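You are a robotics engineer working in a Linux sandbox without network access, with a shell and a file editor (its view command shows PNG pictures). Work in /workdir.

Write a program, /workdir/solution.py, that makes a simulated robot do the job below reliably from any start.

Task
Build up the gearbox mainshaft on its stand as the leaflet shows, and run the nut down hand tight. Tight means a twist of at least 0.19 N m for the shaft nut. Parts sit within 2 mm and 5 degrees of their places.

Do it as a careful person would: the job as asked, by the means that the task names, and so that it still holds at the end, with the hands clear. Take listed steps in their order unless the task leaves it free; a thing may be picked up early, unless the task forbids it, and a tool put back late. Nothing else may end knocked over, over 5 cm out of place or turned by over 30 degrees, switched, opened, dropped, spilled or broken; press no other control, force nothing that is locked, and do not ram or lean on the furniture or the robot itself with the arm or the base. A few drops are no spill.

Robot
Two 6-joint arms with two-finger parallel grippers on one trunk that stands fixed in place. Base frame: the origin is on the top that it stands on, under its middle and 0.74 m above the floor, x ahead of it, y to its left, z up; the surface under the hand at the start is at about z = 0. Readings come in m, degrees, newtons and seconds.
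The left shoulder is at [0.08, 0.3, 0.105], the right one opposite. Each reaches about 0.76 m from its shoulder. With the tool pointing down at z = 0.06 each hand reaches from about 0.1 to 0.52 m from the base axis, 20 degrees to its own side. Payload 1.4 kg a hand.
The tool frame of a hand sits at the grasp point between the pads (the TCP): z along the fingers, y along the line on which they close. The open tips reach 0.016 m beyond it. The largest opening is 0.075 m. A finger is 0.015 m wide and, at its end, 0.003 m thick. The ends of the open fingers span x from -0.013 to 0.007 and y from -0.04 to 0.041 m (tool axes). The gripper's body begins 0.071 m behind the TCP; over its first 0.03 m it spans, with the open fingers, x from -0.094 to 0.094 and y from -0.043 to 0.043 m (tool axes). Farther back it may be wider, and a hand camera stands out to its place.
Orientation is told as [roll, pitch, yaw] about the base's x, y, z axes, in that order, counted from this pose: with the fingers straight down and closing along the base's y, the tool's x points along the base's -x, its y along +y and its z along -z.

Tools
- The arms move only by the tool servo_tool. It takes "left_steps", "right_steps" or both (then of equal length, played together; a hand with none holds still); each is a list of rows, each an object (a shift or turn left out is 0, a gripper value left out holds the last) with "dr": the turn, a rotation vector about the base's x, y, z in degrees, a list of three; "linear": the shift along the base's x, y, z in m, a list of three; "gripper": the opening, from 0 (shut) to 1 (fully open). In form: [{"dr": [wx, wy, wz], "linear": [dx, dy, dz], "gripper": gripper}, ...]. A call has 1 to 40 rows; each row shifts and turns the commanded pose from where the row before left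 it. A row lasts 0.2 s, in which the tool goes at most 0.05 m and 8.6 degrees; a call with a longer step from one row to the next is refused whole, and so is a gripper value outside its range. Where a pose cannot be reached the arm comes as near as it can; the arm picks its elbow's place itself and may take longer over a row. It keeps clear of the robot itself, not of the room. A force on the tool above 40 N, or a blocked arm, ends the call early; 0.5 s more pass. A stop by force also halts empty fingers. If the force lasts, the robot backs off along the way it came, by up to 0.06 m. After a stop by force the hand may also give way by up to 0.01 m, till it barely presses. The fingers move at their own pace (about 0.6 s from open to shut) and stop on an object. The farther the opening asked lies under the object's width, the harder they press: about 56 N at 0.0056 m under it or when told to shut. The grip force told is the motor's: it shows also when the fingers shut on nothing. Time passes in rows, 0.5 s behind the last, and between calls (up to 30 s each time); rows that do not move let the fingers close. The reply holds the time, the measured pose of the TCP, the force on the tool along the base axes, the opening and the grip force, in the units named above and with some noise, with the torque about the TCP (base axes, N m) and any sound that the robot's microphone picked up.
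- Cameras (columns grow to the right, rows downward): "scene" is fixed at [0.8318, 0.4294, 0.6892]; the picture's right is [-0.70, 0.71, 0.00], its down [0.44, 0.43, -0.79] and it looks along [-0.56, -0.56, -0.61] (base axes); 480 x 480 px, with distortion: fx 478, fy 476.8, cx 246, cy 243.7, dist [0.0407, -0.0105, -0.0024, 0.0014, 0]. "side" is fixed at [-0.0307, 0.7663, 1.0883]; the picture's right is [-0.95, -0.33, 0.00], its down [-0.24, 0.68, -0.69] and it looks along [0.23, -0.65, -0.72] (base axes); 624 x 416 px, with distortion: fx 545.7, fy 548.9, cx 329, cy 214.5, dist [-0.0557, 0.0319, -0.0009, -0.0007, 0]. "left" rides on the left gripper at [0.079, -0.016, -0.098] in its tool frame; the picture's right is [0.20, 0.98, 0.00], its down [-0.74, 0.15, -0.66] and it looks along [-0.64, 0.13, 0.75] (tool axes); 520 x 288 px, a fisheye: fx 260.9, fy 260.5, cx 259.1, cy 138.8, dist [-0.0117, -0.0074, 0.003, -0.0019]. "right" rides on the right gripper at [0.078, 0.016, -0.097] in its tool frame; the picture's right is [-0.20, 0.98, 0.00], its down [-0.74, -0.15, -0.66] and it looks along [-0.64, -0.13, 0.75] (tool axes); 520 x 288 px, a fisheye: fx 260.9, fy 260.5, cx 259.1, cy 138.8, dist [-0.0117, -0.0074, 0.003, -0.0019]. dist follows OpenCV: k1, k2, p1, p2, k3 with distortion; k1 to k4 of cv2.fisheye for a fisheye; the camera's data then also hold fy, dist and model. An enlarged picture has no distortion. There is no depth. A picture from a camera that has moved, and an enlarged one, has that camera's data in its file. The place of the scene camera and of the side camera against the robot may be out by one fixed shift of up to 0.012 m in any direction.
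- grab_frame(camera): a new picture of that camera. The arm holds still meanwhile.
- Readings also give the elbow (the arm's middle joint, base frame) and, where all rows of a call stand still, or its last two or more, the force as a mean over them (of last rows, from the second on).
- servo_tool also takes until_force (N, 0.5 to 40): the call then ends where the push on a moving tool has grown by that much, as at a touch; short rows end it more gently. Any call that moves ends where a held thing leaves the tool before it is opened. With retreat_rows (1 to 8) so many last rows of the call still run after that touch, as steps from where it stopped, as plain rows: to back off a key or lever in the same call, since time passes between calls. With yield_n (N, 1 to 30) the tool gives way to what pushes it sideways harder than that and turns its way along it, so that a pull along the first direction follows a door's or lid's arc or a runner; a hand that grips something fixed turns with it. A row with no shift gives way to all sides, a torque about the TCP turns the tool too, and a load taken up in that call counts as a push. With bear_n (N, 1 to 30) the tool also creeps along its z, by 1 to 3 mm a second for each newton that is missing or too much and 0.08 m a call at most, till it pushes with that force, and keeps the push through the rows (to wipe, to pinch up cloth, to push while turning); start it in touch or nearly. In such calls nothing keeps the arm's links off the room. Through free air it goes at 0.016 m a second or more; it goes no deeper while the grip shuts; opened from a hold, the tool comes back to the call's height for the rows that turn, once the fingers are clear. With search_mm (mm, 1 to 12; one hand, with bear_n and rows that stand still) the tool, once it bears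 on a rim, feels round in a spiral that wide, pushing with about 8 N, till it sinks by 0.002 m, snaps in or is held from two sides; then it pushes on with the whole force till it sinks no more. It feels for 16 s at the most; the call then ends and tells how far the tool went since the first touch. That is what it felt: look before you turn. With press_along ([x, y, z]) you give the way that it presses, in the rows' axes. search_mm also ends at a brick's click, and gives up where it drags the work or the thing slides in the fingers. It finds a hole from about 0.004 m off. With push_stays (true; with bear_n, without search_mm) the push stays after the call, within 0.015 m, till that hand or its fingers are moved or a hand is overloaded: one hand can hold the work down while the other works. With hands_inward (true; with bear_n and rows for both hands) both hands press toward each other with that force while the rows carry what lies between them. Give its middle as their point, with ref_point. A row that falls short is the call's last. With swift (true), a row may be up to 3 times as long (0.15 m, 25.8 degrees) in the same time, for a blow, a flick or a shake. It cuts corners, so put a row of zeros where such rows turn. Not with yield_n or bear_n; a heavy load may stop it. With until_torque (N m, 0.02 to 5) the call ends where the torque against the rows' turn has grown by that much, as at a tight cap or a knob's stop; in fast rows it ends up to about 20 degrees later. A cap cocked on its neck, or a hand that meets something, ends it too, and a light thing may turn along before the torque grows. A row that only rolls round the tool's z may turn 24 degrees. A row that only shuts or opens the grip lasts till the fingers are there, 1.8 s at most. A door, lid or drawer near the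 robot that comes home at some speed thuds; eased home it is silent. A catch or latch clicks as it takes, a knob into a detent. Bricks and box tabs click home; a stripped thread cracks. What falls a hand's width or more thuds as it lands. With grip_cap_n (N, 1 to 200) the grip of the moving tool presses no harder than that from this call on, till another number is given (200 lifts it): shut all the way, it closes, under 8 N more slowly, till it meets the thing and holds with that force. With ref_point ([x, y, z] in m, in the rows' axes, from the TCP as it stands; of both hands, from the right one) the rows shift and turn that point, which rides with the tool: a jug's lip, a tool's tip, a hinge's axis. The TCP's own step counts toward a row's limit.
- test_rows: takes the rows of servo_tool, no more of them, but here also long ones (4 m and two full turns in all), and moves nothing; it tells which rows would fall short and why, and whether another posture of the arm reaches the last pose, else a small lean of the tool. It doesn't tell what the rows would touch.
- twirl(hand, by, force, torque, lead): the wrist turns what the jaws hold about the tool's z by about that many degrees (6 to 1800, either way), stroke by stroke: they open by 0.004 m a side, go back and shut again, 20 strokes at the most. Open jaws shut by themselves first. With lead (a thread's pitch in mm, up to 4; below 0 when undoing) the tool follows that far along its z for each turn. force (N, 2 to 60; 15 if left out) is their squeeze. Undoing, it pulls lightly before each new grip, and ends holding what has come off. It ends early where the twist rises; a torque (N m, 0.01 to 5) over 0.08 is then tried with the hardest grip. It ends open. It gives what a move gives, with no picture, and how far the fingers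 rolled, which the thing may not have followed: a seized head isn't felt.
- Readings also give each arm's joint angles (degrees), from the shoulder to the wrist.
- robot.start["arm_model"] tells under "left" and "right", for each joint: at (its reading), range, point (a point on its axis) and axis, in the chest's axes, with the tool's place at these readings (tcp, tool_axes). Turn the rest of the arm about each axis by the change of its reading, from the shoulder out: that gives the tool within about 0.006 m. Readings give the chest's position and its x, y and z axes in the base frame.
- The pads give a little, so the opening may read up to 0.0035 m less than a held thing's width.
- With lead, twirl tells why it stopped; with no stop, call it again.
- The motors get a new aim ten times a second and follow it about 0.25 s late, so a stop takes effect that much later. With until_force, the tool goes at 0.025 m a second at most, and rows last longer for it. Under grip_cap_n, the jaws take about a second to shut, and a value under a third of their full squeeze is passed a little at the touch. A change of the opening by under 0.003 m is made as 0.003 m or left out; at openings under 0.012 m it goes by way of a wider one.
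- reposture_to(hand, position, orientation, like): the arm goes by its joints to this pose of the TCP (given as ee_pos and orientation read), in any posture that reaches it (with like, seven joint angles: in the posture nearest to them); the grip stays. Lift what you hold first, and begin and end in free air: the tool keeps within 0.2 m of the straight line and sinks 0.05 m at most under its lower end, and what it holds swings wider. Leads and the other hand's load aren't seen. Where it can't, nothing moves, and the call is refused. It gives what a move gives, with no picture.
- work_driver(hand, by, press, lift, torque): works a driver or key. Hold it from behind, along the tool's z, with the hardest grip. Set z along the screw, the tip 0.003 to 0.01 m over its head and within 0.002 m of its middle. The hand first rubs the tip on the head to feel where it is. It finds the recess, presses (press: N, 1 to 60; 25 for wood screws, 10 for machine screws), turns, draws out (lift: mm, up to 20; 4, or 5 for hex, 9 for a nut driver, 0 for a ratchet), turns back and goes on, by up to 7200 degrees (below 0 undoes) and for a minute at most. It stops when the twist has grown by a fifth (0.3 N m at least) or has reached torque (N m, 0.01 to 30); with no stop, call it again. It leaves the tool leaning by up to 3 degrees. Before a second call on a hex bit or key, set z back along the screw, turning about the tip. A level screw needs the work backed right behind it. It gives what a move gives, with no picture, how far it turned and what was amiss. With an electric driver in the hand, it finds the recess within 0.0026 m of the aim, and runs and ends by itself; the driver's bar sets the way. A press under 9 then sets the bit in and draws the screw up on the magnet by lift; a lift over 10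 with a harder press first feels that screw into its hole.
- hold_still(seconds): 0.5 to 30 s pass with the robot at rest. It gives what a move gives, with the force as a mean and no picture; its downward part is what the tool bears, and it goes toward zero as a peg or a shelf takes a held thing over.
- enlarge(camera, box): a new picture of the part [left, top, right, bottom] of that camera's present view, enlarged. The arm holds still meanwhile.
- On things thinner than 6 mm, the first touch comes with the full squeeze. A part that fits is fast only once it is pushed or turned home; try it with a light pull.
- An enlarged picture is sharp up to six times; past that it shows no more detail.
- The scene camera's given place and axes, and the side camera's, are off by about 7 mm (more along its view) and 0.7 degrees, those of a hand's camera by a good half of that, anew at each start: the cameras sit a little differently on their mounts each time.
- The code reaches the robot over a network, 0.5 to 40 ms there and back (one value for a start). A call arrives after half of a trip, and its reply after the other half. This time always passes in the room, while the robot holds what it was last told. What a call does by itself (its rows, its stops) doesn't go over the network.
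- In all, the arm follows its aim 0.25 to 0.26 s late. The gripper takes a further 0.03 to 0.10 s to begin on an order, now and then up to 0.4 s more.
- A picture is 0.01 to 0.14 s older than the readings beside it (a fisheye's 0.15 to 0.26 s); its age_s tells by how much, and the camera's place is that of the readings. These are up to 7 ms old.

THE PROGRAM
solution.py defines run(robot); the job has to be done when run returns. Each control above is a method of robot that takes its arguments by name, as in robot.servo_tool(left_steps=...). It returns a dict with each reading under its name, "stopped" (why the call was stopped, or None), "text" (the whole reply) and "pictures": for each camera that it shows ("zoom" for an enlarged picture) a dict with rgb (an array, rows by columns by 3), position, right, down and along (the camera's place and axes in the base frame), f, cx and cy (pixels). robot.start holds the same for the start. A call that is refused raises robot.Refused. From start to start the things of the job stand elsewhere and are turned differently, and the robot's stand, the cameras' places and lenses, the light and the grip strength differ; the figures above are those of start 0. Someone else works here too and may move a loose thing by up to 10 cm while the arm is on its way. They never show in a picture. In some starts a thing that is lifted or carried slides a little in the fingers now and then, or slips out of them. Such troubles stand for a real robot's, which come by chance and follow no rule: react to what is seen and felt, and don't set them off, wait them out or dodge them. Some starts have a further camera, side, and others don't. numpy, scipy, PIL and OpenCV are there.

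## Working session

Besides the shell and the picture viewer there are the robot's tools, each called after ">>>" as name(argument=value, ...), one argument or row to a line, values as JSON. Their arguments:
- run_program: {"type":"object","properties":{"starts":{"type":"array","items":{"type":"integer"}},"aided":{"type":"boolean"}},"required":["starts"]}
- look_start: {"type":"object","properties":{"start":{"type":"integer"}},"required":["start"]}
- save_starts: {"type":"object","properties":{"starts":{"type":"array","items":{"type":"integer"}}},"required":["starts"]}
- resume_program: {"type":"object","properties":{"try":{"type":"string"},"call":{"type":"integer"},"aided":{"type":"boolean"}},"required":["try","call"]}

Start 0 reads:
t: 0.0
left_ee_pos: [0.4002, 0.2919, 0.1156]
left_orientation: [-1.3, -0.3, 0.6]
left_contact_force: [-0.6, 0.0, -0.4]
left_wrist_torque: [-0.01, -0.03, -0.02]
left_width: 0.075
left_grasp_force: 0.0
left_joint angles: [0.5, 24.8, 0.0, 76.4, 78.5, 88.7, 1.2]
left_elbow: [0.1909, 0.299, 0.345]
right_ee_pos: [0.4006, -0.2934, 0.1222]
right_orientation: [0.9, 0.2, -0.5]
right_contact_force: [0.1, 0.6, 0.2]
right_wrist_torque: [-0.02, -0.02, -0.01]
right_width: 0.075
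right_grasp_force: 0.1
right_joint angles: [0.5, 25.5, 0.0, 73.8, 80.8, 89.1, 1.0]
right_elbow: [0.1939, -0.299, 0.3429]
chest position: [0.0001, 0.0002, 0.1051]
chest axes: [[1.0, 0.0, 0.0], [0.0, 1.0, 0.0], [0.0, 0.0, 1.0]]
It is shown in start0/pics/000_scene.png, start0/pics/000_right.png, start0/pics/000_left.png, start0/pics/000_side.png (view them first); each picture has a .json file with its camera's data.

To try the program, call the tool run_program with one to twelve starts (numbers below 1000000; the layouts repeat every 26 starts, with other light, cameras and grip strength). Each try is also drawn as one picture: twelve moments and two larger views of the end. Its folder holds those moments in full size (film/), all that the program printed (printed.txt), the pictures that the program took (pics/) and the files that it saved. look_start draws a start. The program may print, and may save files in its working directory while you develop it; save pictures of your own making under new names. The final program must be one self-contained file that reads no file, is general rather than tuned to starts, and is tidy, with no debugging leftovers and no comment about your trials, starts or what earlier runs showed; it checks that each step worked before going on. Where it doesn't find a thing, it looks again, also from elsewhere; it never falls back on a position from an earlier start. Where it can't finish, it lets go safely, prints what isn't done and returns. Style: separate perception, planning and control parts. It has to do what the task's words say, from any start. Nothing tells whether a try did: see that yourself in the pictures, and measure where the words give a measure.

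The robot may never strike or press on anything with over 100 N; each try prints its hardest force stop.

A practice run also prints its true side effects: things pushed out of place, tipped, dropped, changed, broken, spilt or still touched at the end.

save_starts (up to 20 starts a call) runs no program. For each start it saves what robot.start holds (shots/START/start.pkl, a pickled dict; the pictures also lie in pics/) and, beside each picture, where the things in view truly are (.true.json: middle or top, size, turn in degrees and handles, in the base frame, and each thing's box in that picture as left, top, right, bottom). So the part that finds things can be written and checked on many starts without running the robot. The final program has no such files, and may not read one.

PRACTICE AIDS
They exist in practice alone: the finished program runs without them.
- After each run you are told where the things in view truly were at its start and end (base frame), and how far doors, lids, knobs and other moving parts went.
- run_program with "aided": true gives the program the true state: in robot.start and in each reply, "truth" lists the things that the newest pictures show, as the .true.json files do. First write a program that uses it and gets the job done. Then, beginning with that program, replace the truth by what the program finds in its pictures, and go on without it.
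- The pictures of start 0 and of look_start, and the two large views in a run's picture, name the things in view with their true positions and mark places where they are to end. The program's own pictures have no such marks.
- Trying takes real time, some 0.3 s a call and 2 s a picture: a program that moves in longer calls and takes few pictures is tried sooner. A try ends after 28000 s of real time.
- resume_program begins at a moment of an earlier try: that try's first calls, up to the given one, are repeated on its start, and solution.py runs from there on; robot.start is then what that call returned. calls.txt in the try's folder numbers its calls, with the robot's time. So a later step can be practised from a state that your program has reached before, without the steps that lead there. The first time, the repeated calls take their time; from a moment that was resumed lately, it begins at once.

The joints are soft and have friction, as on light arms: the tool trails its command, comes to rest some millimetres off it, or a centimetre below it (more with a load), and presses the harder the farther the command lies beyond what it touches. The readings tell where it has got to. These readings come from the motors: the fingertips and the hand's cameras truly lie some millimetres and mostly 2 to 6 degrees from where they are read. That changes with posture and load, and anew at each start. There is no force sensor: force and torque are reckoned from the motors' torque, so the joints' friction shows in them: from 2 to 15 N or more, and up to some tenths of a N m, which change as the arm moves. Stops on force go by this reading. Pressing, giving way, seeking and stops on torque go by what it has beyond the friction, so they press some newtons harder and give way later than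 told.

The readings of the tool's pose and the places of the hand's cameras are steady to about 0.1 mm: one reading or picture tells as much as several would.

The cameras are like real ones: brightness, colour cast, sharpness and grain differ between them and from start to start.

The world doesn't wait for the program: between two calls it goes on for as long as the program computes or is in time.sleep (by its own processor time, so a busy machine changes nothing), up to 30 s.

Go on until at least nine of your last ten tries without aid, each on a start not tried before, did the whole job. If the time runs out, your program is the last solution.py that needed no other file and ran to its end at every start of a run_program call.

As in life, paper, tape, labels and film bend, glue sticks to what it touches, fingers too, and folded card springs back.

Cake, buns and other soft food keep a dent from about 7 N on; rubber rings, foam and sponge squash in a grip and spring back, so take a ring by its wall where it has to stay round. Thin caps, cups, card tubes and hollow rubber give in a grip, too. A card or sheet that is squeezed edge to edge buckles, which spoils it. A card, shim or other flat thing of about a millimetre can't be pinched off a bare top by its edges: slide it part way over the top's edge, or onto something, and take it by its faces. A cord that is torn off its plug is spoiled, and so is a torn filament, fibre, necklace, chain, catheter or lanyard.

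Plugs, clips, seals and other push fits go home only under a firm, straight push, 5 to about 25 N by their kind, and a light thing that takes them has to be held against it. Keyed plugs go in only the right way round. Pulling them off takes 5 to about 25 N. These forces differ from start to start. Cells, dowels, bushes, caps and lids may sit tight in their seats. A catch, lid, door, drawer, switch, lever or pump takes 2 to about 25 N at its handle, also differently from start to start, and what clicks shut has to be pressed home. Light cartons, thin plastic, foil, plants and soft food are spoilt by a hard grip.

```bash
cd /workdir; ls -laR . | head -50; for f in start0/pics/*.json; do echo $f; cat $f; echo; done; nproc; free -g; python3 --version; pip list 2>/dev/null
```

```text
.:
total 16
drwxr-xr-x  4 agent agent 4096 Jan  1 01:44 .
drwxr-xr-x 22 root  root  4096 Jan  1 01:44 ..
drwxr-xr-x  2 agent agent 4096 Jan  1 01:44 pics
drwxr-xr-x  3 agent agent 4096 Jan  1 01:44 start0

./pics:
total 8
drwxr-xr-x 2 agent agent 4096 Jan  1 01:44 .
drwxr-xr-x 4 agent agent 4096 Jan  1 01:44 ..

./start0:
total 12
drwxr-xr-x 3 agent agent 4096 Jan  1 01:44 .
drwxr-xr-x 4 agent agent 4096 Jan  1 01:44 ..
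drwxr-xr-x 2 agent agent 4096 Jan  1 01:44 pics

./start0/pics:
total 1164
drwxr-xr-x 2 agent agent   4096 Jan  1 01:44 .
drwxr-xr-x 3 agent agent   4096 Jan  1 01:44 ..
-rw-r--r-- 1 agent agent    276 Jan  1  1970 000_left.json
-rw-r--r-- 1 agent agent 192031 Jan  1  1970 000_left.png
-rw-r--r-- 1 agent agent    275 Jan  1  1970 000_right.json
-rw-r--r-- 1 agent agent 240376 Jan  1  1970 000_right.png
-rw-r--r-- 1 agent agent    275 Jan  1  1970 000_scene.json
-rw-r--r-- 1 agent agent 357494 Jan  1  1970 000_scene.png
-rw-r--r-- 1 agent agent    280 Jan  1  1970 000_side.json
-rw-r--r-- 1 agent agent 370443 Jan  1  1970 000_side.png
start0/pics/000_left.json
{"position": [0.3207, 0.2772, 0.2135], "right": [-0.2133, 0.9767, -0.0241], "down": [0.7329, 0.1762, 0.6571], "along": [0.6461, 0.1225, -0.7534], "f": 260.9, "cx": 259.1, "cy": 138.8, "fy": 260.5, "dist": [-0.0117, -0.0074, 0.003, -0.0019], "model": "fisheye", "age_s": 0.223}
start0/pics/000_right.json
{"position": [0.3233, -0.2781, 0.2213], "right": [0.211, 0.9773, 0.0155], "down": [0.7379, -0.1696, 0.6533], "along": [0.6411, -0.1263, -0.7569], "f": 260.9, "cx": 259.1, "cy": 138.8, "fy": 260.5, "dist": [-0.0117, -0.0074, 0.003, -0.0019], "model": "fisheye", "age_s": 0.22}
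start0/pics/000_scene.json
{"position": [0.8318, 0.4294, 0.6892], "right": [-0.7008, 0.7133, 0.0], "down": [0.4356, 0.428, -0.7919], "along": [-0.5649, -0.555, -0.6107], "f": 478.0, "cx": 246.0, "cy": 243.7, "fy": 476.8, "dist": [0.0407, -0.0105, -0.0024, 0.0014, 0], "model": "radial", "age_s": 0.047}
start0/pics/000_side.json
{"position": [-0.0307, 0.7663, 1.0883], "right": [-0.9454, -0.3259, 0.0], "down": [-0.2353, 0.6825, -0.6919], "along": [0.2255, -0.6542, -0.7219], "f": 545.7, "cx": 329.0, "cy": 214.5, "fy": 548.9, "dist": [-0.0557, 0.0319, -0.0009, -0.0007, 0], "model": "radial", "age_s": 0.033}
2
               total        used        free      shared  buff/cache   available
Mem:               3           0           3           0           0           3
Swap:              0           0           0
Python 3.13.15
```

View /workdir/start0/pics/000_scene.png

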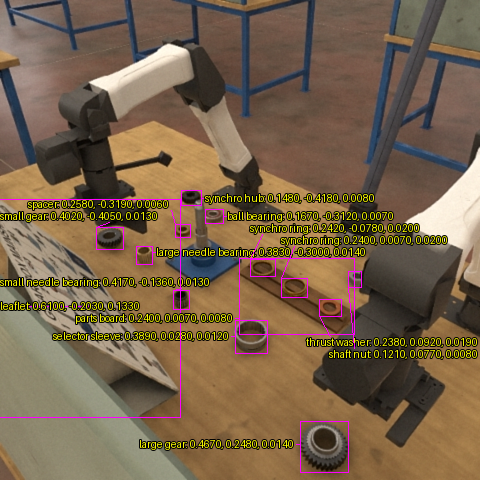

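View /workdir/start0/pics/000_right.png

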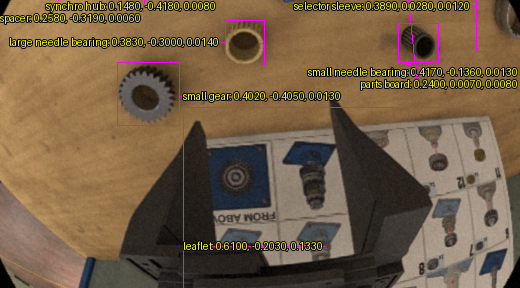

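View /workdir/start0/pics/000_left.png

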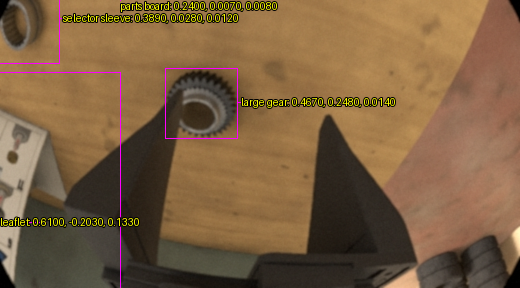

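View /workdir/start0/pics/000_side.png

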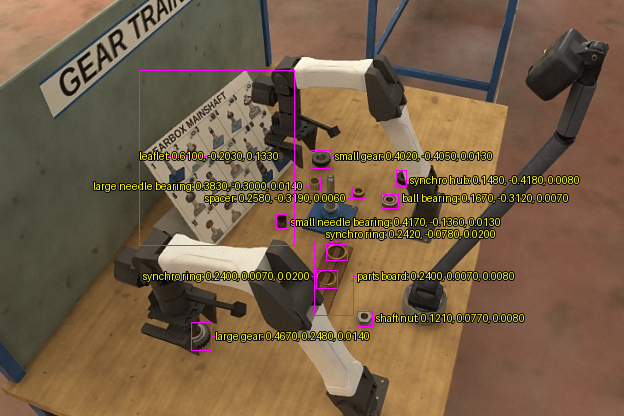

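>>> save_starts(
  starts=[0,1,2,3,4,5,6,7,8,9,10,11,12,13,14,15,16,17,18,19],
)

```text
shots/0: start.pkl, pics/000_scene.true.json, pics/000_right.true.json, pics/000_left.true.json, pics/000_side.true.json
shots/1: start.pkl, pics/000_scene.true.json, pics/000_right.true.json, pics/000_left.true.json, pics/000_side.true.json
shots/2: start.pkl, pics/000_scene.true.json, pics/000_right.true.json, pics/000_left.true.json, pics/000_side.true.json
shots/3: start.pkl, pics/000_scene.true.json, pics/000_right.true.json, pics/000_left.true.json, pics/000_side.true.json
shots/4: start.pkl, pics/000_scene.true.json, pics/000_right.true.json, pics/000_left.true.json, pics/000_side.true.json
shots/5: start.pkl, pics/000_scene.true.json, pics/000_right.true.json, pics/000_left.true.json, pics/000_side.true.json
shots/6: start.pkl, pics/000_scene.true.json, pics/000_right.true.json, pics/000_left.true.json, pics/000_side.true.json
shots/7: start.pkl, pics/000_scene.true.json, pics/000_right.true.json, pics/000_left.true.json, pics/000_side.true.json
shots/8: start.pkl, pics/000_scene.true.json, pics/000_right.true.json, pics/000_left.true.json, pics/000_side.true.json
shots/9: start.pkl, pics/000_scene.true.json, pics/000_right.true.json, pics/000_left.true.json, pics/000_side.true.json
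shots/10: start.pkl, pics/000_scene.true.json, pics/000_right.true.json, pics/000_left.true.json, pics/000_side.true.json
shots/11: start.pkl, pics/000_scene.true.json, pics/000_right.true.json, pics/000_left.true.json, pics/000_side.true.json
shots/12: start.pkl, pics/000_scene.true.json, pics/000_right.true.json, pics/000_left.true.json, pics/000_side.true.json
shots/13: start.pkl, pics/000_scene.true.json, pics/000_right.true.json, pics/000_left.true.json, pics/000_side.true.json
shots/14: start.pkl, pics/000_scene.true.json, pics/000_right.true.json, pics/000_left.true.json, pics/000_side.true.json
shots/15: start.pkl, pics/000_scene.true.json, pics/000_right.true.json, pics/000_left.true.json, pics/000_side.true.json
shots/16: start.pkl, pics/000_scene.true.json, pics/000_right.true.json, pics/000_left.true.json, pics/000_side.true.json
shots/17: start.pkl, pics/000_scene.true.json, pics/000_right.true.json, pics/000_left.true.json, pics/000_side.true.json
shots/18: start.pkl, pics/000_scene.true.json, pics/000_right.true.json, pics/000_left.true.json, pics/000_side.true.json
shots/19: start.pkl, pics/000_scene.true.json, pics/000_right.true.json, pics/000_left.true.json, pics/000_side.true.json
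```

```bash
cd /workdir; python3 -c "
import numpy, scipy, PIL, cv2
print(numpy.__version__, scipy.__version__, PIL.__version__, cv2.__version__)
"; python3 -m pip list 2>/dev/null; which gcc g++ cc
```

```text
2.3.5 1.16.1 12.3.0 4.12.0
which: no gcc in (/usr/local/sbin:/usr/local/bin:/usr/sbin:/usr/bin:/sbin:/bin)
which: no g++ in (/usr/local/sbin:/usr/local/bin:/usr/sbin:/usr/bin:/sbin:/bin)
which: no cc in (/usr/local/sbin:/usr/local/bin:/usr/sbin:/usr/bin:/sbin:/bin)
```

>>> save_starts(
  starts=[20,21,22,23,24,25,26,27,28,29,30,31,32,33,34,35,36,37,38,39],
)

```text
shots/20: start.pkl, pics/000_scene.true.json, pics/000_right.true.json, pics/000_left.true.json, pics/000_side.true.json
shots/21: start.pkl, pics/000_scene.true.json, pics/000_right.true.json, pics/000_left.true.json, pics/000_side.true.json
shots/22: start.pkl, pics/000_scene.true.json, pics/000_right.true.json, pics/000_left.true.json, pics/000_side.true.json
shots/23: start.pkl, pics/000_scene.true.json, pics/000_right.true.json, pics/000_left.true.json, pics/000_side.true.json
shots/24: start.pkl, pics/000_scene.true.json, pics/000_right.true.json, pics/000_left.true.json, pics/000_side.true.json
shots/25: start.pkl, pics/000_scene.true.json, pics/000_right.true.json, pics/000_left.true.json, pics/000_side.true.json
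shots/26: start.pkl, pics/000_scene.true.json, pics/000_right.true.json, pics/000_left.true.json, pics/000_side.true.json
shots/27: start.pkl, pics/000_scene.true.json, pics/000_right.true.json, pics/000_left.true.json, pics/000_side.true.json
shots/28: start.pkl, pics/000_scene.true.json, pics/000_right.true.json, pics/000_left.true.json, pics/000_side.true.json
shots/29: start.pkl, pics/000_scene.true.json, pics/000_right.true.json, pics/000_left.true.json, pics/000_side.true.json
shots/30: start.pkl, pics/000_scene.true.json, pics/000_right.true.json, pics/000_left.true.json, pics/000_side.true.json
shots/31: start.pkl, pics/000_scene.true.json, pics/000_right.true.json, pics/000_left.true.json, pics/000_side.true.json
shots/32: start.pkl, pics/000_scene.true.json, pics/000_right.true.json, pics/000_left.true.json, pics/000_side.true.json
shots/33: start.pkl, pics/000_scene.true.json, pics/000_right.true.json, pics/000_left.true.json, pics/000_side.true.json
shots/34: start.pkl, pics/000_scene.true.json, pics/000_right.true.json, pics/000_left.true.json, pics/000_side.true.json
shots/35: start.pkl, pics/000_scene.true.json, pics/000_right.true.json, pics/000_left.true.json, pics/000_side.true.json
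shots/36: start.pkl, pics/000_scene.true.json, pics/000_right.true.json, pics/000_left.true.json, pics/000_side.true.json
shots/37: start.pkl, pics/000_scene.true.json, pics/000_right.true.json, pics/000_left.true.json, pics/000_side.true.json
shots/38: start.pkl, pics/000_scene.true.json, pics/000_right.true.json, pics/000_left.true.json, pics/000_side.true.json
shots/39: start.pkl, pics/000_scene.true.json, pics/000_right.true.json, pics/000_left.true.json, pics/000_side.true.json
```

```bash
cd /workdir; ls shots/0 shots/0/pics; cat shots/0/pics/000_scene.true.json; echo; python3 -c "
import pickle, numpy as np
s=pickle.load(open('shots/0/start.pkl','rb'))
for k,v in s.items():
    if k=='pictures':
        for c,p in v.items():
            print(c,{a:(b.shape if a=='rgb' else b) for a,b in p.items()})
    else: print(k,':',v)
"
```

```text
shots/0:
pics
start.pkl

shots/0/pics:
000_left.json
000_left.png
000_left.true.json
000_right.json
000_right.png
000_right.true.json
000_scene.json
000_scene.png
000_scene.true.json
000_side.json
000_side.png
000_side.true.json
{"time_s": 0.0, "things": [{"name": "thrust washer", "centre": [0.238, 0.092, 0.019], "size": [0.042, 0.042, 0.005], "yaw": -89.0, "tilt": 0, "foot_top_z": [0.016, 0.021], "box": [319, 299, 341, 316]}, {"name": "large needle bearing", "centre": [0.383, -0.3, 0.014], "size": [0.032, 0.032, 0.028], "yaw": 83.0, "tilt": 0, "foot_top_z": [0.0, 0.028], "box": [136, 246, 152, 264]}, {"name": "large gear", "centre": [0.467, 0.248, 0.014], "size": [0.067, 0.067, 0.028], "yaw": 52.0, "tilt": 0, "foot_top_z": [0.0, 0.028], "box": [300, 421, 348, 472]}, {"name": "synchro ring", "centre": [0.24, 0.007, 0.02], "size": [0.052, 0.052, 0.008], "yaw": -89.0, "tilt": 0, "foot_top_z": [0.016, 0.024], "box": [281, 278, 307,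 297]}, {"name": "synchro hub", "centre": [0.148, -0.418, 0.008], "size": [0.05, 0.05, 0.016], "yaw": 106.0, "tilt": 0, "foot_top_z": [0.0, 0.016], "box": [181, 190, 201, 205]}, {"name": "selector sleeve", "centre": [0.389, 0.028, 0.012], "size": [0.06, 0.06, 0.024], "yaw": 173.0, "tilt": 0, "foot_top_z": [0.0, 0.024], "box": [235, 320, 267, 353]}, {"name": "synchro ring", "centre": [0.242, -0.078, 0.02], "size": [0.052, 0.052, 0.008], "yaw": -89.0, "tilt": 180, "foot_top_z": [0.016, 0.024], "box": [250, 259, 275, 276]}, {"name": "small needle bearing", "centre": [0.417, -0.136, 0.013], "size": [0.028, 0.028, 0.026], "yaw": -39.0, "tilt": 0, "foot_top_z": [0.0, 0.026], "box": [173, 290, 189, 309]}, {"name": "small gear", "centre": [0.402, -0.405, 0.013], "size": [0.057, 0.057, 0.026], "yaw": -116.0, "tilt": 180, "foot_top_z": [0.0, 0.026], "box": [96, 227, 123, 249]}, {"name": "spacer", "centre": [0.258, -0.319, 0.006], "size": [0.036, 0.036, 0.012], "yaw": -91.0, "tilt": 0, "foot_top_z": [0.0, 0.012], "box": [175, 224, 190, 237]}, {"name": "ball bearing", "centre": [0.167, -0.312, 0.007], "size": [0.047, 0.047, 0.014], "yaw": 134.0, "tilt": 0, "foot_top_z": [0.0, 0.014], "box": [205, 209, 223, 223]}, {"name": "shaft nut", "centre": [0.121, 0.077, 0.008], "size": [0.035, 0.035, 0.016], "yaw": -107.0, "tilt": 0, "foot_top_z": [0.0, 0.016], "box": [348, 271, 361, 287]}, {"name": "leaflet", "centre": [0.61, -0.203, 0.133], "size": [0.42, 0.193, 0.265], "yaw": -100.0, "tilt": 0, "foot_top_z": [0.0, 0.265], "box": [-2, 199, 180, 417]}, {"name": "parts board", "centre": [0.24, 0.007, 0.008], "size": [0.25, 0.066, 0.016], "yaw": -89.0, "tilt": 0, "foot_top_z": [0.0, 0.016], "box": [239, 258, 354, 334]}]}
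stopped : None
text : t: 0.0
left_ee_pos: [0.4002, 0.2919, 0.1156]
left_orientation: [-1.3, -0.3, 0.6]
left_contact_force: [-0.6, 0.0, -0.4]
left_wrist_torque: [-0.01, -0.03, -0.02]
left_width: 0.075
left_grasp_force: 0.0
left_joint angles: [0.5, 24.8, 0.0, 76.4, 78.5, 88.7, 1.2]
left_elbow: [0.1909, 0.299, 0.345]
right_ee_pos: [0.4006, -0.2934, 0.1222]
right_orientation: [0.9, 0.2, -0.5]
right_contact_force: [0.1, 0.6, 0.2]
right_wrist_torque: [-0.02, -0.02, -0.01]
right_width: 0.075
right_grasp_force: 0.1
right_joint angles: [0.5, 25.5, 0.0, 73.8, 80.8, 89.1, 1.0]
right_elbow: [0.1939, -0.299, 0.3429]
chest position: [0.0001, 0.0002, 0.1051]
chest axes: [[1.0, 0.0, 0.0], [0.0, 1.0, 0.0], [0.0, 0.0, 1.0]]
t : 0.0
left_ee_pos : [0.4002, 0.2919, 0.1156]
left_orientation : [-1.3, -0.3, 0.6]
left_contact_force : [-0.6, 0.0, -0.4]
left_wrist_torque : [-0.01, -0.03, -0.02]
left_width : 0.075
left_grasp_force : 0.0
left_joint angles : [0.5, 24.8, 0.0, 76.4, 78.5, 88.7, 1.2]
left_elbow : [0.1909, 0.299, 0.345]
right_ee_pos : [0.4006, -0.2934, 0.1222]
right_orientation : [0.9, 0.2, -0.5]
right_contact_force : [0.1, 0.6, 0.2]
right_wrist_torque : [-0.02, -0.02, -0.01]
right_width : 0.075
right_grasp_force : 0.1
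right_joint angles : [0.5, 25.5, 0.0, 73.8, 80.8, 89.1, 1.0]
right_elbow : [0.1939, -0.299, 0.3429]
chest position : [0.0001, 0.0002, 0.1051]
chest axes : [[1.0, 0.0, 0.0], [0.0, 1.0, 0.0], [0.0, 0.0, 1.0]]
scene {'position': array([0.8318, 0.4294, 0.6892]), 'right': array([-0.7008,  0.7133,  0.    ]), 'down': array([ 0.4356,  0.428 , -0.7919]), 'along': array([-0.5649, -0.555 , -0.6107]), 'f': 478.0, 'cx': 246.0, 'cy': 243.7, 'fy': 476.8, 'dist': array([ 0.0407, -0.0105, -0.0024,  0.0014,  0.    ]), 'model': 'radial', 'age_s': 0.047, 'rgb': (480, 480, 3)}
right {'position': array([ 0.3233, -0.2781,  0.2213]), 'right': array([0.211 , 0.9773, 0.0155]), 'down': array([ 0.7379, -0.1696,  0.6533]), 'along': array([ 0.6411, -0.1263, -0.7569]), 'f': 260.9, 'cx': 259.1, 'cy': 138.8, 'fy': 260.5, 'dist': array([-0.0117, -0.0074,  0.003 , -0.0019]), 'model': 'fisheye', 'age_s': 0.22, 'rgb': (288, 520, 3)}
left {'position': array([0.3207, 0.2772, 0.2135]), 'right': array([-0.2133,  0.9767, -0.0241]), 'down': array([0.7329, 0.1762, 0.6571]), 'along': array([ 0.6461,  0.1225, -0.7534]), 'f': 260.9, 'cx': 259.1, 'cy': 138.8, 'fy': 260.5, 'dist': array([-0.0117, -0.0074,  0.003 , -0.0019]), 'model': 'fisheye', 'age_s': 0.223, 'rgb': (288, 520, 3)}
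side {'position': array([-0.0307,  0.7663,  1.0883]), 'right': array([-0.9454, -0.3259,  0.    ]), 'down': array([-0.2353,  0.6825, -0.6919]), 'along': array([ 0.2255, -0.6542, -0.7219]), 'f': 545.7, 'cx': 329.0, 'cy': 214.5, 'fy': 548.9, 'dist': array([-0.0557,  0.0319, -0.0009, -0.0007,  0.    ]), 'model': 'radial', 'age_s': 0.033, 'rgb': (416, 624, 3)}
arm_model : {'left': {'at': [0.53, 24.83, 0.0, 76.35, 78.53, 88.67, 1.16], 'range': [[-148.0, 173.0], [-88.0, 118.0], [0.0, 0.0], [2.0, 175.0], [-88.0, 88.0], [2.0, 178.0], [-118.0, 118.0]], 'point': [[0.06, 0.3, -0.0409], [0.08, 0.2998, 0.0], [0.08, 0.2998, 0.0], [0.1909, 0.2988, 0.2396], [0.4428, 0.2964, 0.251], [0.4827, 0.2961, 0.1771], [0.4434, 0.2956, 0.1417]], 'axis': [[0.0, 0.0, -1.0], [0.0093, 1.0, 0.0], [0.0, 0.0, 0.0], [0.0093, 1.0, 0.0], [0.0093, 1.0, 0.0], [0.9999, -0.0093, 0.0049], [-0.0047, 0.0233, 0.9997]], 'slides': [False, False, False, False, False, False, False], 'tcp': [0.4, 0.2921, 0.0105], 'tool_axes': [[-0.9999, -0.0109, -0.0044], [-0.0108, 0.9997, -0.0234], [0.0047, -0.0233, -0.9997]]}, 'right': {'at': [0.53, 25.55, 0.0, 73.82, 80.78, 89.06, 0.98], 'range': [[-148.0, 173.0], [-88.0, 118.0], [0.0, 0.0], [2.0, 175.0], [-88.0, 88.0], [2.0, 178.0], [-118.0, 118.0]], 'point': [[0.06, -0.3, -0.0409], [0.08, -0.2998, 0.0], [0.08, -0.2998, 0.0], [0.1938, -0.2987, 0.2382], [0.4453, -0.2964, 0.2576], [0.4847, -0.2961, 0.1835], [0.4451, -0.2959, 0.1483]], 'axis': [[0.0, 0.0, 1.0], [-0.0093, 1.0, 0.0], [0.0, 0.0, 0.0], [-0.0093, 1.0, 0.0], [-0.0093, 1.0, 0.0], [-1.0, -0.0093, 0.0024], [-0.0026, 0.0164, -0.9999]], 'slides': [False, False, False, False, False, False, False], 'tcp': [0.4007, -0.2934, 0.0174], 'tool_axes': [[-1.0, 0.0079, 0.0027], [0.0079, 0.9998, 0.0164], [-0.0026, 0.0164, -0.9999]]}}
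```

```bash
cd /workdir; python3 -c "
import json,glob
for s in range(40):
    d={}
    for c in ['scene','side','left','right']:
        try: t=json.load(open(f'shots/{s}/pics/000_{c}.true.json'))
        except: continue
        for th in t['things']:
            d[(th['name'],tuple(th['centre']))]=th
    print('start',s, len(d))
    if s<6:
      for k in sorted(d):
        th=d[k]; print('   ',th['name'],th['centre'],th['size'],th['yaw'],th['tilt'],th['foot_top_z'], {a:b for a,b in th.items() if a not in ('name','centre','size','yaw','tilt','foot_top_z','box')})
"
```

```text
start 0 14
    ball bearing [0.167, -0.312, 0.007] [0.047, 0.047, 0.014] 134.0 0 [0.0, 0.014] {}
    large gear [0.467, 0.248, 0.014] [0.067, 0.067, 0.028] 52.0 0 [0.0, 0.028] {}
    large needle bearing [0.383, -0.3, 0.014] [0.032, 0.032, 0.028] 83.0 0 [0.0, 0.028] {}
    leaflet [0.61, -0.203, 0.133] [0.42, 0.193, 0.265] -100.0 0 [0.0, 0.265] {}
    parts board [0.24, 0.007, 0.008] [0.25, 0.066, 0.016] -89.0 0 [0.0, 0.016] {}
    selector sleeve [0.389, 0.028, 0.012] [0.06, 0.06, 0.024] 173.0 0 [0.0, 0.024] {}
    shaft nut [0.121, 0.077, 0.008] [0.035, 0.035, 0.016] -107.0 0 [0.0, 0.016] {}
    small gear [0.402, -0.405, 0.013] [0.057, 0.057, 0.026] -116.0 180 [0.0, 0.026] {}
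    small needle bearing [0.417, -0.136, 0.013] [0.028, 0.028, 0.026] -39.0 0 [0.0, 0.026] {}
    spacer [0.258, -0.319, 0.006] [0.036, 0.036, 0.012] -91.0 0 [0.0, 0.012] {}
    synchro hub [0.148, -0.418, 0.008] [0.05, 0.05, 0.016] 106.0 0 [0.0, 0.016] {}
    synchro ring [0.24, 0.007, 0.02] [0.052, 0.052, 0.008] -89.0 0 [0.016, 0.024] {}
    synchro ring [0.242, -0.078, 0.02] [0.052, 0.052, 0.008] -89.0 180 [0.016, 0.024] {}
    thrust washer [0.238, 0.092, 0.019] [0.042, 0.042, 0.005] -89.0 0 [0.016, 0.021] {}
start 1 14
    ball bearing [0.164, -0.206, 0.007] [0.047, 0.047, 0.014] 2.0 0 [0.0, 0.014] {}
    large gear [0.13, -0.001, 0.014] [0.067, 0.067, 0.028] 38.0 0 [0.0, 0.028] {}
    large needle bearing [0.097, -0.115, 0.014] [0.032, 0.032, 0.028] -39.0 0 [0.0, 0.028] {}
    leaflet [0.552, 0.095, 0.133] [0.42, 0.193, 0.265] -88.0 0 [0.0, 0.265] {}
    parts board [0.209, 0.195, 0.008] [0.25, 0.066, 0.016] -114.0 0 [0.0, 0.016] {}
    selector sleeve [0.382, 0.086, 0.012] [0.06, 0.06, 0.024] 53.0 0 [0.0, 0.024] {}
    shaft nut [0.34, 0.256, 0.008] [0.035, 0.035, 0.016] -38.0 0 [0.0, 0.016] {}
    small gear [0.277, -0.275, 0.013] [0.057, 0.057, 0.026] -65.0 180 [0.0, 0.026] {}
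    small needle bearing [0.274, -0.137, 0.013] [0.028, 0.028, 0.026] -97.0 0 [0.0, 0.026] {}
    spacer [0.466, -0.265, 0.006] [0.036, 0.036, 0.012] -123.0 0 [0.0, 0.012] {}
    synchro hub [0.354, -0.161, 0.008] [0.05, 0.05, 0.016] 88.0 0 [0.0, 0.016] {}
    synchro ring [0.174, 0.118, 0.02] [0.052, 0.052, 0.008] -114.0 180 [0.016, 0.024] {}
    synchro ring [0.209, 0.195, 0.02] [0.052, 0.052, 0.008] -114.0 0 [0.016, 0.024] {}
    thrust washer [0.244, 0.272, 0.019] [0.042, 0.042, 0.005] -114.0 0 [0.016, 0.021] {}
start 2 14
    ball bearing [0.171, -0.553, 0.007] [0.047, 0.047, 0.014] -146.0 0 [0.0, 0.014] {}
    large gear [0.375, -0.033, 0.014] [0.067, 0.067, 0.028] 146.0 0 [0.0, 0.028] {}
    large needle bearing [0.348, -0.47, 0.014] [0.032, 0.032, 0.028] -156.0 0 [0.0, 0.028] {}
    leaflet [0.608, -0.147, 0.133] [0.42, 0.193, 0.265] -81.0 0 [0.0, 0.265] {}
    parts board [0.112, -0.016, 0.008] [0.25, 0.066, 0.016] -97.0 0 [0.0, 0.016] {}
    selector sleeve [0.437, 0.174, 0.012] [0.06, 0.06, 0.024] 149.0 0 [0.0, 0.024] {}
    shaft nut [0.221, 0.158, 0.008] [0.035, 0.035, 0.016] -30.0 0 [0.0, 0.016] {}
    small gear [0.409, -0.379, 0.013] [0.057, 0.057, 0.026] -57.0 180 [0.0, 0.026] {}
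    small needle bearing [0.33, -0.333, 0.013] [0.028, 0.028, 0.026] -64.0 0 [0.0, 0.026] {}
    spacer [0.129, -0.231, 0.006] [0.036, 0.036, 0.012] 8.0 0 [0.0, 0.012] {}
    synchro hub [0.259, -0.316, 0.008] [0.05, 0.05, 0.016] -33.0 0 [0.0, 0.016] {}
    synchro ring [0.101, -0.101, 0.02] [0.052, 0.052, 0.008] -97.0 180 [0.016, 0.024] {}
    synchro ring [0.112, -0.016, 0.02] [0.052, 0.052, 0.008] -97.0 0 [0.016, 0.024] {}
    thrust washer [0.122, 0.068, 0.019] [0.042, 0.042, 0.005] -97.0 0 [0.016, 0.021] {}
start 3 14
    ball bearing [0.175, -0.104, 0.007] [0.047, 0.047, 0.014] 159.0 0 [0.0, 0.014] {}
    large gear [0.436, 0.337, 0.014] [0.067, 0.067, 0.028] 103.0 0 [0.0, 0.028] {}
    large needle bearing [0.44, -0.184, 0.014] [0.032, 0.032, 0.028] 103.0 0 [0.0, 0.028] {}
    leaflet [0.594, -0.071, 0.133] [0.42, 0.193, 0.265] -93.0 0 [0.0, 0.265] {}
    parts board [0.188, 0.11, 0.008] [0.25, 0.066, 0.016] -58.0 0 [0.0, 0.016] {}
    selector sleeve [0.483, 0.21, 0.012] [0.06, 0.06, 0.024] -93.0 0 [0.0, 0.024] {}
    shaft nut [0.364, 0.216, 0.008] [0.035, 0.035, 0.016] -150.0 0 [0.0, 0.016] {}
    small gear [0.225, -0.351, 0.013] [0.057, 0.057, 0.026] -59.0 180 [0.0, 0.026] {}
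    small needle bearing [0.168, -0.207, 0.013] [0.028, 0.028, 0.026] -87.0 0 [0.0, 0.026] {}
    spacer [0.324, -0.287, 0.006] [0.036, 0.036, 0.012] -122.0 0 [0.0, 0.012] {}
    synchro hub [0.338, 0.095, 0.008] [0.05, 0.05, 0.016] -54.0 0 [0.0, 0.016] {}
    synchro ring [0.188, 0.11, 0.02] [0.052, 0.052, 0.008] -58.0 0 [0.016, 0.024] {}
    synchro ring [0.233, 0.037, 0.02] [0.052, 0.052, 0.008] -58.0 180 [0.016, 0.024] {}
    thrust washer [0.143, 0.182, 0.019] [0.042, 0.042, 0.005] -58.0 0 [0.016, 0.021] {}
start 4 14
    ball bearing [0.421, -0.168, 0.007] [0.047, 0.047, 0.014] -79.0 0 [0.0, 0.014] {}
    large gear [0.093, 0.084, 0.014] [0.067, 0.067, 0.028] 97.0 0 [0.0, 0.028] {}
    large needle bearing [0.306, -0.423, 0.014] [0.032, 0.032, 0.028] 39.0 0 [0.0, 0.028] {}
    leaflet [0.586, -0.021, 0.133] [0.42, 0.193, 0.265] -90.0 0 [0.0, 0.265] {}
    parts board [0.228, 0.126, 0.008] [0.25, 0.066, 0.016] -103.0 0 [0.0, 0.016] {}
    selector sleeve [0.376, 0.226, 0.012] [0.06, 0.06, 0.024] -164.0 0 [0.0, 0.024] {}
    shaft nut [0.437, -0.065, 0.008] [0.035, 0.035, 0.016] 152.0 0 [0.0, 0.016] {}
    small gear [0.307, -0.28, 0.013] [0.057, 0.057, 0.026] -111.0 180 [0.0, 0.026] {}
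    small needle bearing [0.399, -0.401, 0.013] [0.028, 0.028, 0.026] -5.0 0 [0.0, 0.026] {}
    spacer [0.199, -0.099, 0.006] [0.036, 0.036, 0.012] -64.0 0 [0.0, 0.012] {}
    synchro hub [0.229, -0.428, 0.008] [0.05, 0.05, 0.016] -142.0 0 [0.0, 0.016] {}
    synchro ring [0.208, 0.043, 0.02] [0.052, 0.052, 0.008] -103.0 180 [0.016, 0.024] {}
    synchro ring [0.228, 0.126, 0.02] [0.052, 0.052, 0.008] -103.0 0 [0.016, 0.024] {}
    thrust washer [0.247, 0.209, 0.019] [0.042, 0.042, 0.005] -103.0 0 [0.016, 0.021] {}
start 5 14
    ball bearing [0.296, -0.605, 0.007] [0.047, 0.047, 0.014] 113.0 0 [0.0, 0.014] {}
    large gear [0.351, -0.029, 0.014] [0.067, 0.067, 0.028] 39.0 0 [0.0, 0.028] {}
    large needle bearing [0.281, -0.338, 0.014] [0.032, 0.032, 0.028] -93.0 0 [0.0, 0.028] {}
    leaflet [0.607, -0.19, 0.133] [0.42, 0.193, 0.265] -93.0 0 [0.0, 0.265] {}
    parts board [0.115, -0.005, 0.008] [0.25, 0.066, 0.016] -93.0 0 [0.0, 0.016] {}
    selector sleeve [0.439, -0.208, 0.012] [0.06, 0.06, 0.024] -158.0 0 [0.0, 0.024] {}
    shaft nut [0.426, 0.082, 0.008] [0.035, 0.035, 0.016] -102.0 0 [0.0, 0.016] {}
    small gear [0.437, -0.382, 0.013] [0.057, 0.057, 0.026] -84.0 180 [0.0, 0.026] {}
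    small needle bearing [0.158, -0.273, 0.013] [0.028, 0.028, 0.026] -165.0 0 [0.0, 0.026] {}
    spacer [0.409, -0.292, 0.006] [0.036, 0.036, 0.012] 119.0 0 [0.0, 0.012] {}
    synchro hub [0.417, -0.499, 0.008] [0.05, 0.05, 0.016] 137.0 0 [0.0, 0.016] {}
    synchro ring [0.11, -0.09, 0.02] [0.052, 0.052, 0.008] -93.0 180 [0.016, 0.024] {}
    synchro ring [0.115, -0.005, 0.02] [0.052, 0.052, 0.008] -93.0 0 [0.016, 0.024] {}
    thrust washer [0.119, 0.08, 0.019] [0.042, 0.042, 0.005] -93.0 0 [0.016, 0.021] {}
start 6 14
start 7 14
start 8 14
start 9 14
start 10 14
start 11 14
start 12 14
start 13 14
start 14 14
start 15 14
start 16 14
start 17 13
start 18 14
start 19 14
start 20 14
start 21 14
start 22 14
start 23 14
start 24 14
start 25 14
start 26 14
start 27 14
start 28 14
start 29 14
start 30 14
start 31 14
start 32 14
start 33 14
start 34 14
start 35 14
start 36 14
start 37 14
start 38 14
start 39 14
```

```bash
cd /workdir; mkdir -p v; cat > mont.py <<'E'
import sys,cv2,numpy as np
def mont(imgs,cols,out,scale=1,labels=None):
    ims=[cv2.imread(i) if isinstance(i,str) else i for i in imgs]
    ims=[cv2.resize(i,None,fx=scale,fy=scale,interpolation=cv2.INTER_CUBIC if scale>1 else cv2.INTER_AREA) if scale!=1 else i.copy() for i in ims]
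    h=max(i.shape[0] for i in ims);w=max(i.shape[1] for i in ims)
    rows=(len(ims)+cols-1)//cols
    M=np.zeros((rows*h,cols*w,3),np.uint8)
    for k,i in enumerate(ims):
        if i.ndim==2: i=cv2.cvtColor(i,cv2.COLOR_GRAY2BGR)
        if labels: cv2.putText(i,str(labels[k]),(3,14),0,0.45,(0,255,255),1)
        M[k//cols*h:k//cols*h+i.shape[0],k%cols*w:k%cols*w+i.shape[1]]=i
    cv2.imwrite(out,M)
if __name__=='__main__':
    mont(sys.argv[4:],int(sys.argv[2]),sys.argv[1],float(sys.argv[3]),labels=[a.split('/')[-1][:-4] for a in sys.argv[4:]])
E
python3 mont.py v/a.png 3 1 shots/{0,1,2,3,4,5}/pics/000_scene.png; python3 mont.py v/b.png 2 1 shots/{0,1,2,3,4,5}/pics/000_side.png
```

```text
(no output)
```

View /workdir/v/a.png

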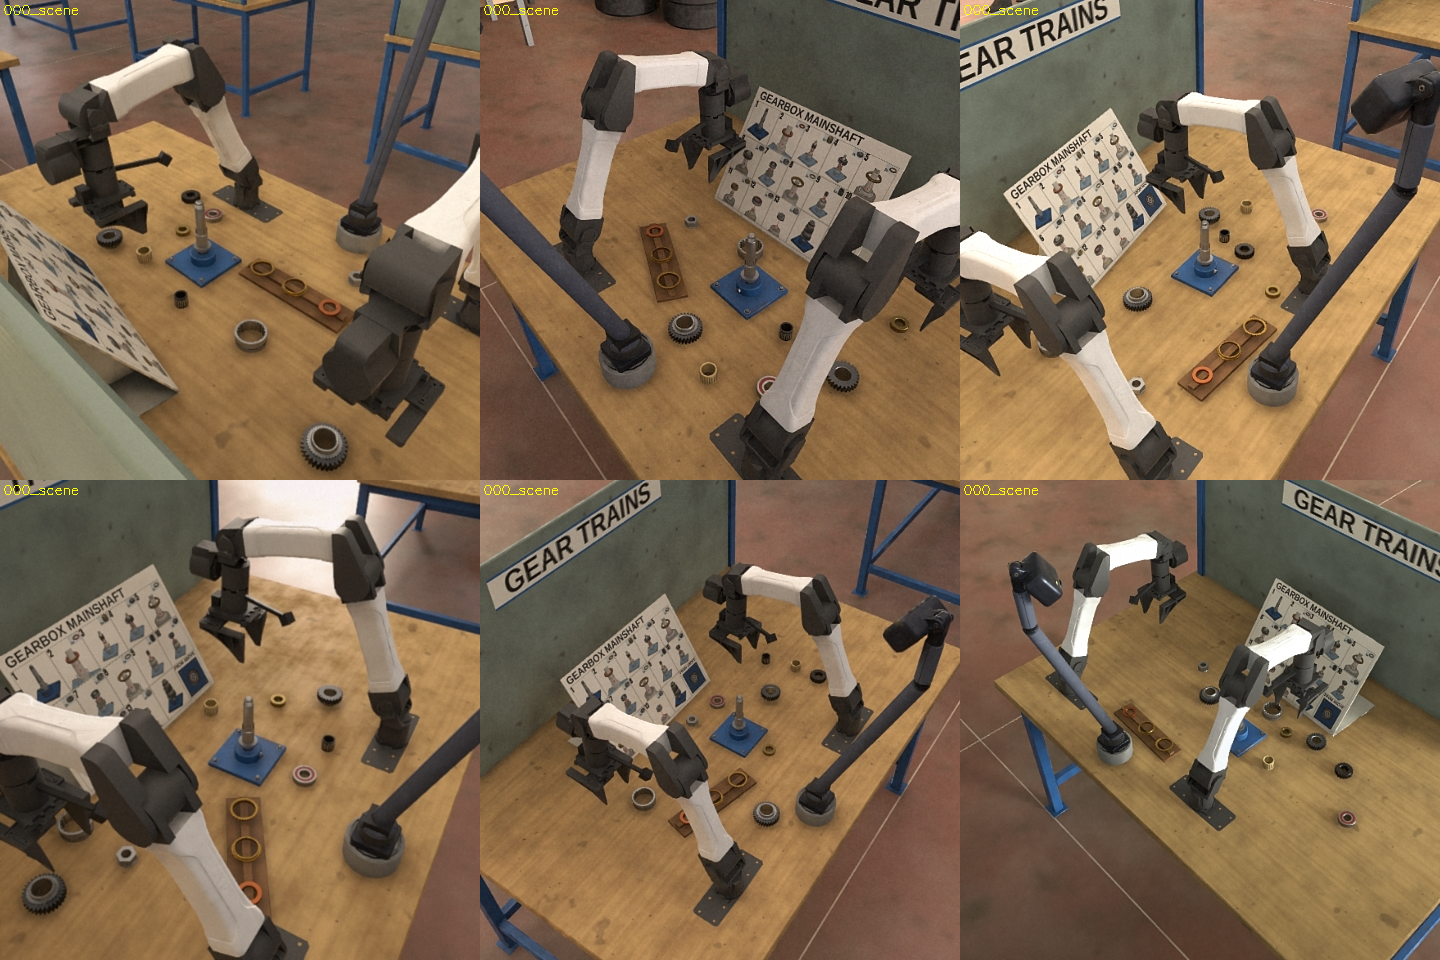

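View /workdir/v/b.png

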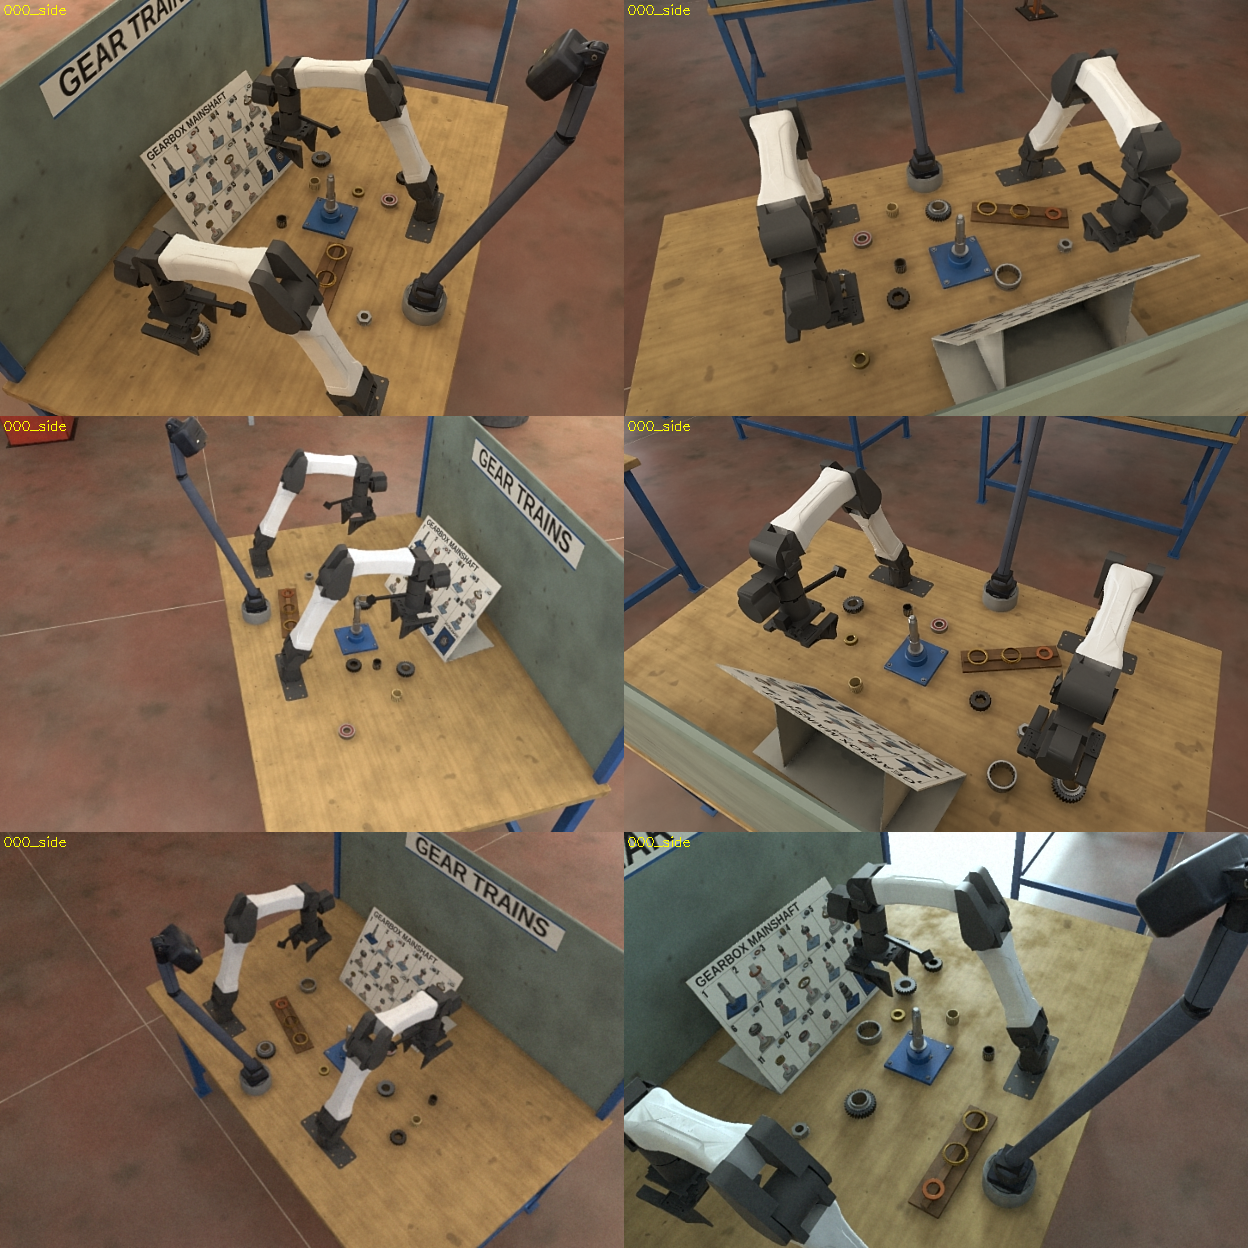

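```bash
cd /workdir; cat > solution.py <<'E'
import numpy as np, cv2
def run(robot):
    r=robot.enlarge(camera='scene', box=[225,80,445,300])
    print(r['text']); print({k:v for k,v in r['pictures']['zoom'].items() if k!='rgb'}, r['pictures']['zoom']['rgb'].shape)
    for y in (95,145,195):
        for x in (235,300,365):
            r=robot.enlarge(camera='scene', box=[x,y,x+80,y+80])
    r=robot.enlarge(camera='scene', box=[220,225,320,325])
    r=robot.enlarge(camera='scene', box=[140,215,230,305])
    r=robot.enlarge(camera='left', box=[0,0,260,144])
    print(r['text']); print({k:v for k,v in r['pictures']['zoom'].items() if k!='rgb'}, r['pictures']['zoom']['rgb'].shape)
    r=robot.grab_frame(camera='left')
    print(r['text'], r.keys())
E
```

```text
(no output)
```

>>> run_program(
  starts=[1],
)

```text
start 1: the program ran to its end; ended at 1 s after 14 calls; force stops 0; side effects: none; picture: runs/003_start1/film.png
truly, at the start (base frame, m): thrust washer middle [0.244, 0.272, 0.019], turned -114.0 degrees; large needle bearing middle [0.097, -0.115, 0.014], turned -39.0 degrees; large gear middle [0.13, -0.001, 0.014], turned 38.0 degrees; synchro ring middle [0.209, 0.195, 0.02], turned -114.0 degrees; synchro hub middle [0.354, -0.161, 0.008], turned 88.0 degrees; selector sleeve middle [0.382, 0.086, 0.012], turned 53.0 degrees; synchro ring middle [0.174, 0.118, 0.02], turned -114.0 degrees; small needle bearing middle [0.274, -0.137, 0.013], turned -97.0 degrees; small gear middle [0.277, -0.275, 0.013], turned -65.0 degrees; spacer middle [0.466, -0.265, 0.006], turned -123.0 degrees; ball bearing middle [0.164, -0.206, 0.007], turned 2.0 degrees; shaft nut middle [0.34, 0.256, 0.008], turned -38.0 degrees; parts board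 middle [0.209, 0.195, 0.008], turned -114.0 degrees; leaflet middle [0.552, 0.095, 0.133], turned -88.0 degrees
truly, at the end (base frame, m): thrust washer middle [0.244, 0.272, 0.019], turned -114.0 degrees; large needle bearing middle [0.097, -0.115, 0.014], turned -39.0 degrees; large gear middle [0.13, -0.001, 0.014], turned 38.0 degrees; synchro ring middle [0.209, 0.195, 0.02], turned -114.0 degrees; synchro hub middle [0.354, -0.161, 0.008], turned 88.0 degrees; selector sleeve middle [0.382, 0.086, 0.012], turned 53.0 degrees; synchro ring middle [0.174, 0.118, 0.02], turned -114.0 degrees; small needle bearing middle [0.274, -0.137, 0.013], turned -97.0 degrees; small gear middle [0.277, -0.275, 0.013], turned -65.0 degrees; spacer middle [0.466, -0.265, 0.006], turned -123.0 degrees; ball bearing middle [0.164, -0.206, 0.007], turned 2.0 degrees; shaft nut middle [0.34, 0.256, 0.008], turned -38.0 degrees; parts board middle [0.209, 0.195, 0.008], turned -114.0 degrees; leaflet middle [0.552, 0.095, 0.133], turned -88.0 degrees
2.19 times; it has an f, cx and cy of its own
{'position': array([-0.2167, -0.5339,  0.807 ]), 'right': array([ 0.7643, -0.6449,  0.    ]), 'down': array([-0.4302, -0.5098, -0.745 ]), 'along': array([ 0.4805,  0.5694, -0.6671]), 'f': 1107.3, 'cx': 46.9, 'cy': 356.4, 'age_s': 0.087} (480, 480, 3)
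0.92 times; it has an f, cx and cy of its own
{'position': array([0.3214, 0.2777, 0.214 ]), 'right': array([-0.208 ,  0.978 , -0.0198]), 'down': array([0.7341, 0.1695, 0.6575]), 'along': array([ 0.6464,  0.1223, -0.7532]), 'f': 238.8, 'cx': 512.1, 'cy': 512.1, 'age_s': 0.174} (520, 520, 3)
taken dict_keys(['stopped', 'text', 'taken', 'pictures'])
```

```bash
cd /workdir; ls -R runs | head -60; cat runs/003_start1/calls.txt; python3 mont.py v/a.png 3 1 runs/003_start1/pics/0{02,03,04,05,06,07,08,09,10}_*.png
```

```text
runs:
003_start1

runs/003_start1:
calls.txt
film
film.png
pics
printed.txt
solution.py

runs/003_start1/film:
00_0s.png
01_0s.png
02_0s.png
03_0s.png
04_0s.png
05_0s.png
06_1s.png
07_1s.png
08_1s.png
09_1s.png
10_1s.png
11_1s.png

runs/003_start1/pics:
000_left.json
000_left.png
000_right.json
000_right.png
000_scene.json
000_scene.png
000_side.json
000_side.png
001_zoom.json
001_zoom.png
002_zoom.json
002_zoom.png
003_zoom.json
003_zoom.png
004_zoom.json
004_zoom.png
005_zoom.json
005_zoom.png
006_zoom.json
006_zoom.png
007_zoom.json
007_zoom.png
008_zoom.json
008_zoom.png
009_zoom.json
009_zoom.png
010_zoom.json
010_zoom.png
011_zoom.json
011_zoom.png
012_zoom.json
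012_zoom.png
013_zoom.json
013_zoom.png
1 0.1 s enlarge
2 0.1 s enlarge
3 0.1 s enlarge
4 0.2 s enlarge
5 0.2 s enlarge
6 0.3 s enlarge
7 0.3 s enlarge
8 0.4 s enlarge
9 0.4 s enlarge
10 0.5 s enlarge
11 0.5 s enlarge
12 0.6 s enlarge
13 0.6 s enlarge
14 0.7 s grab_frame
```

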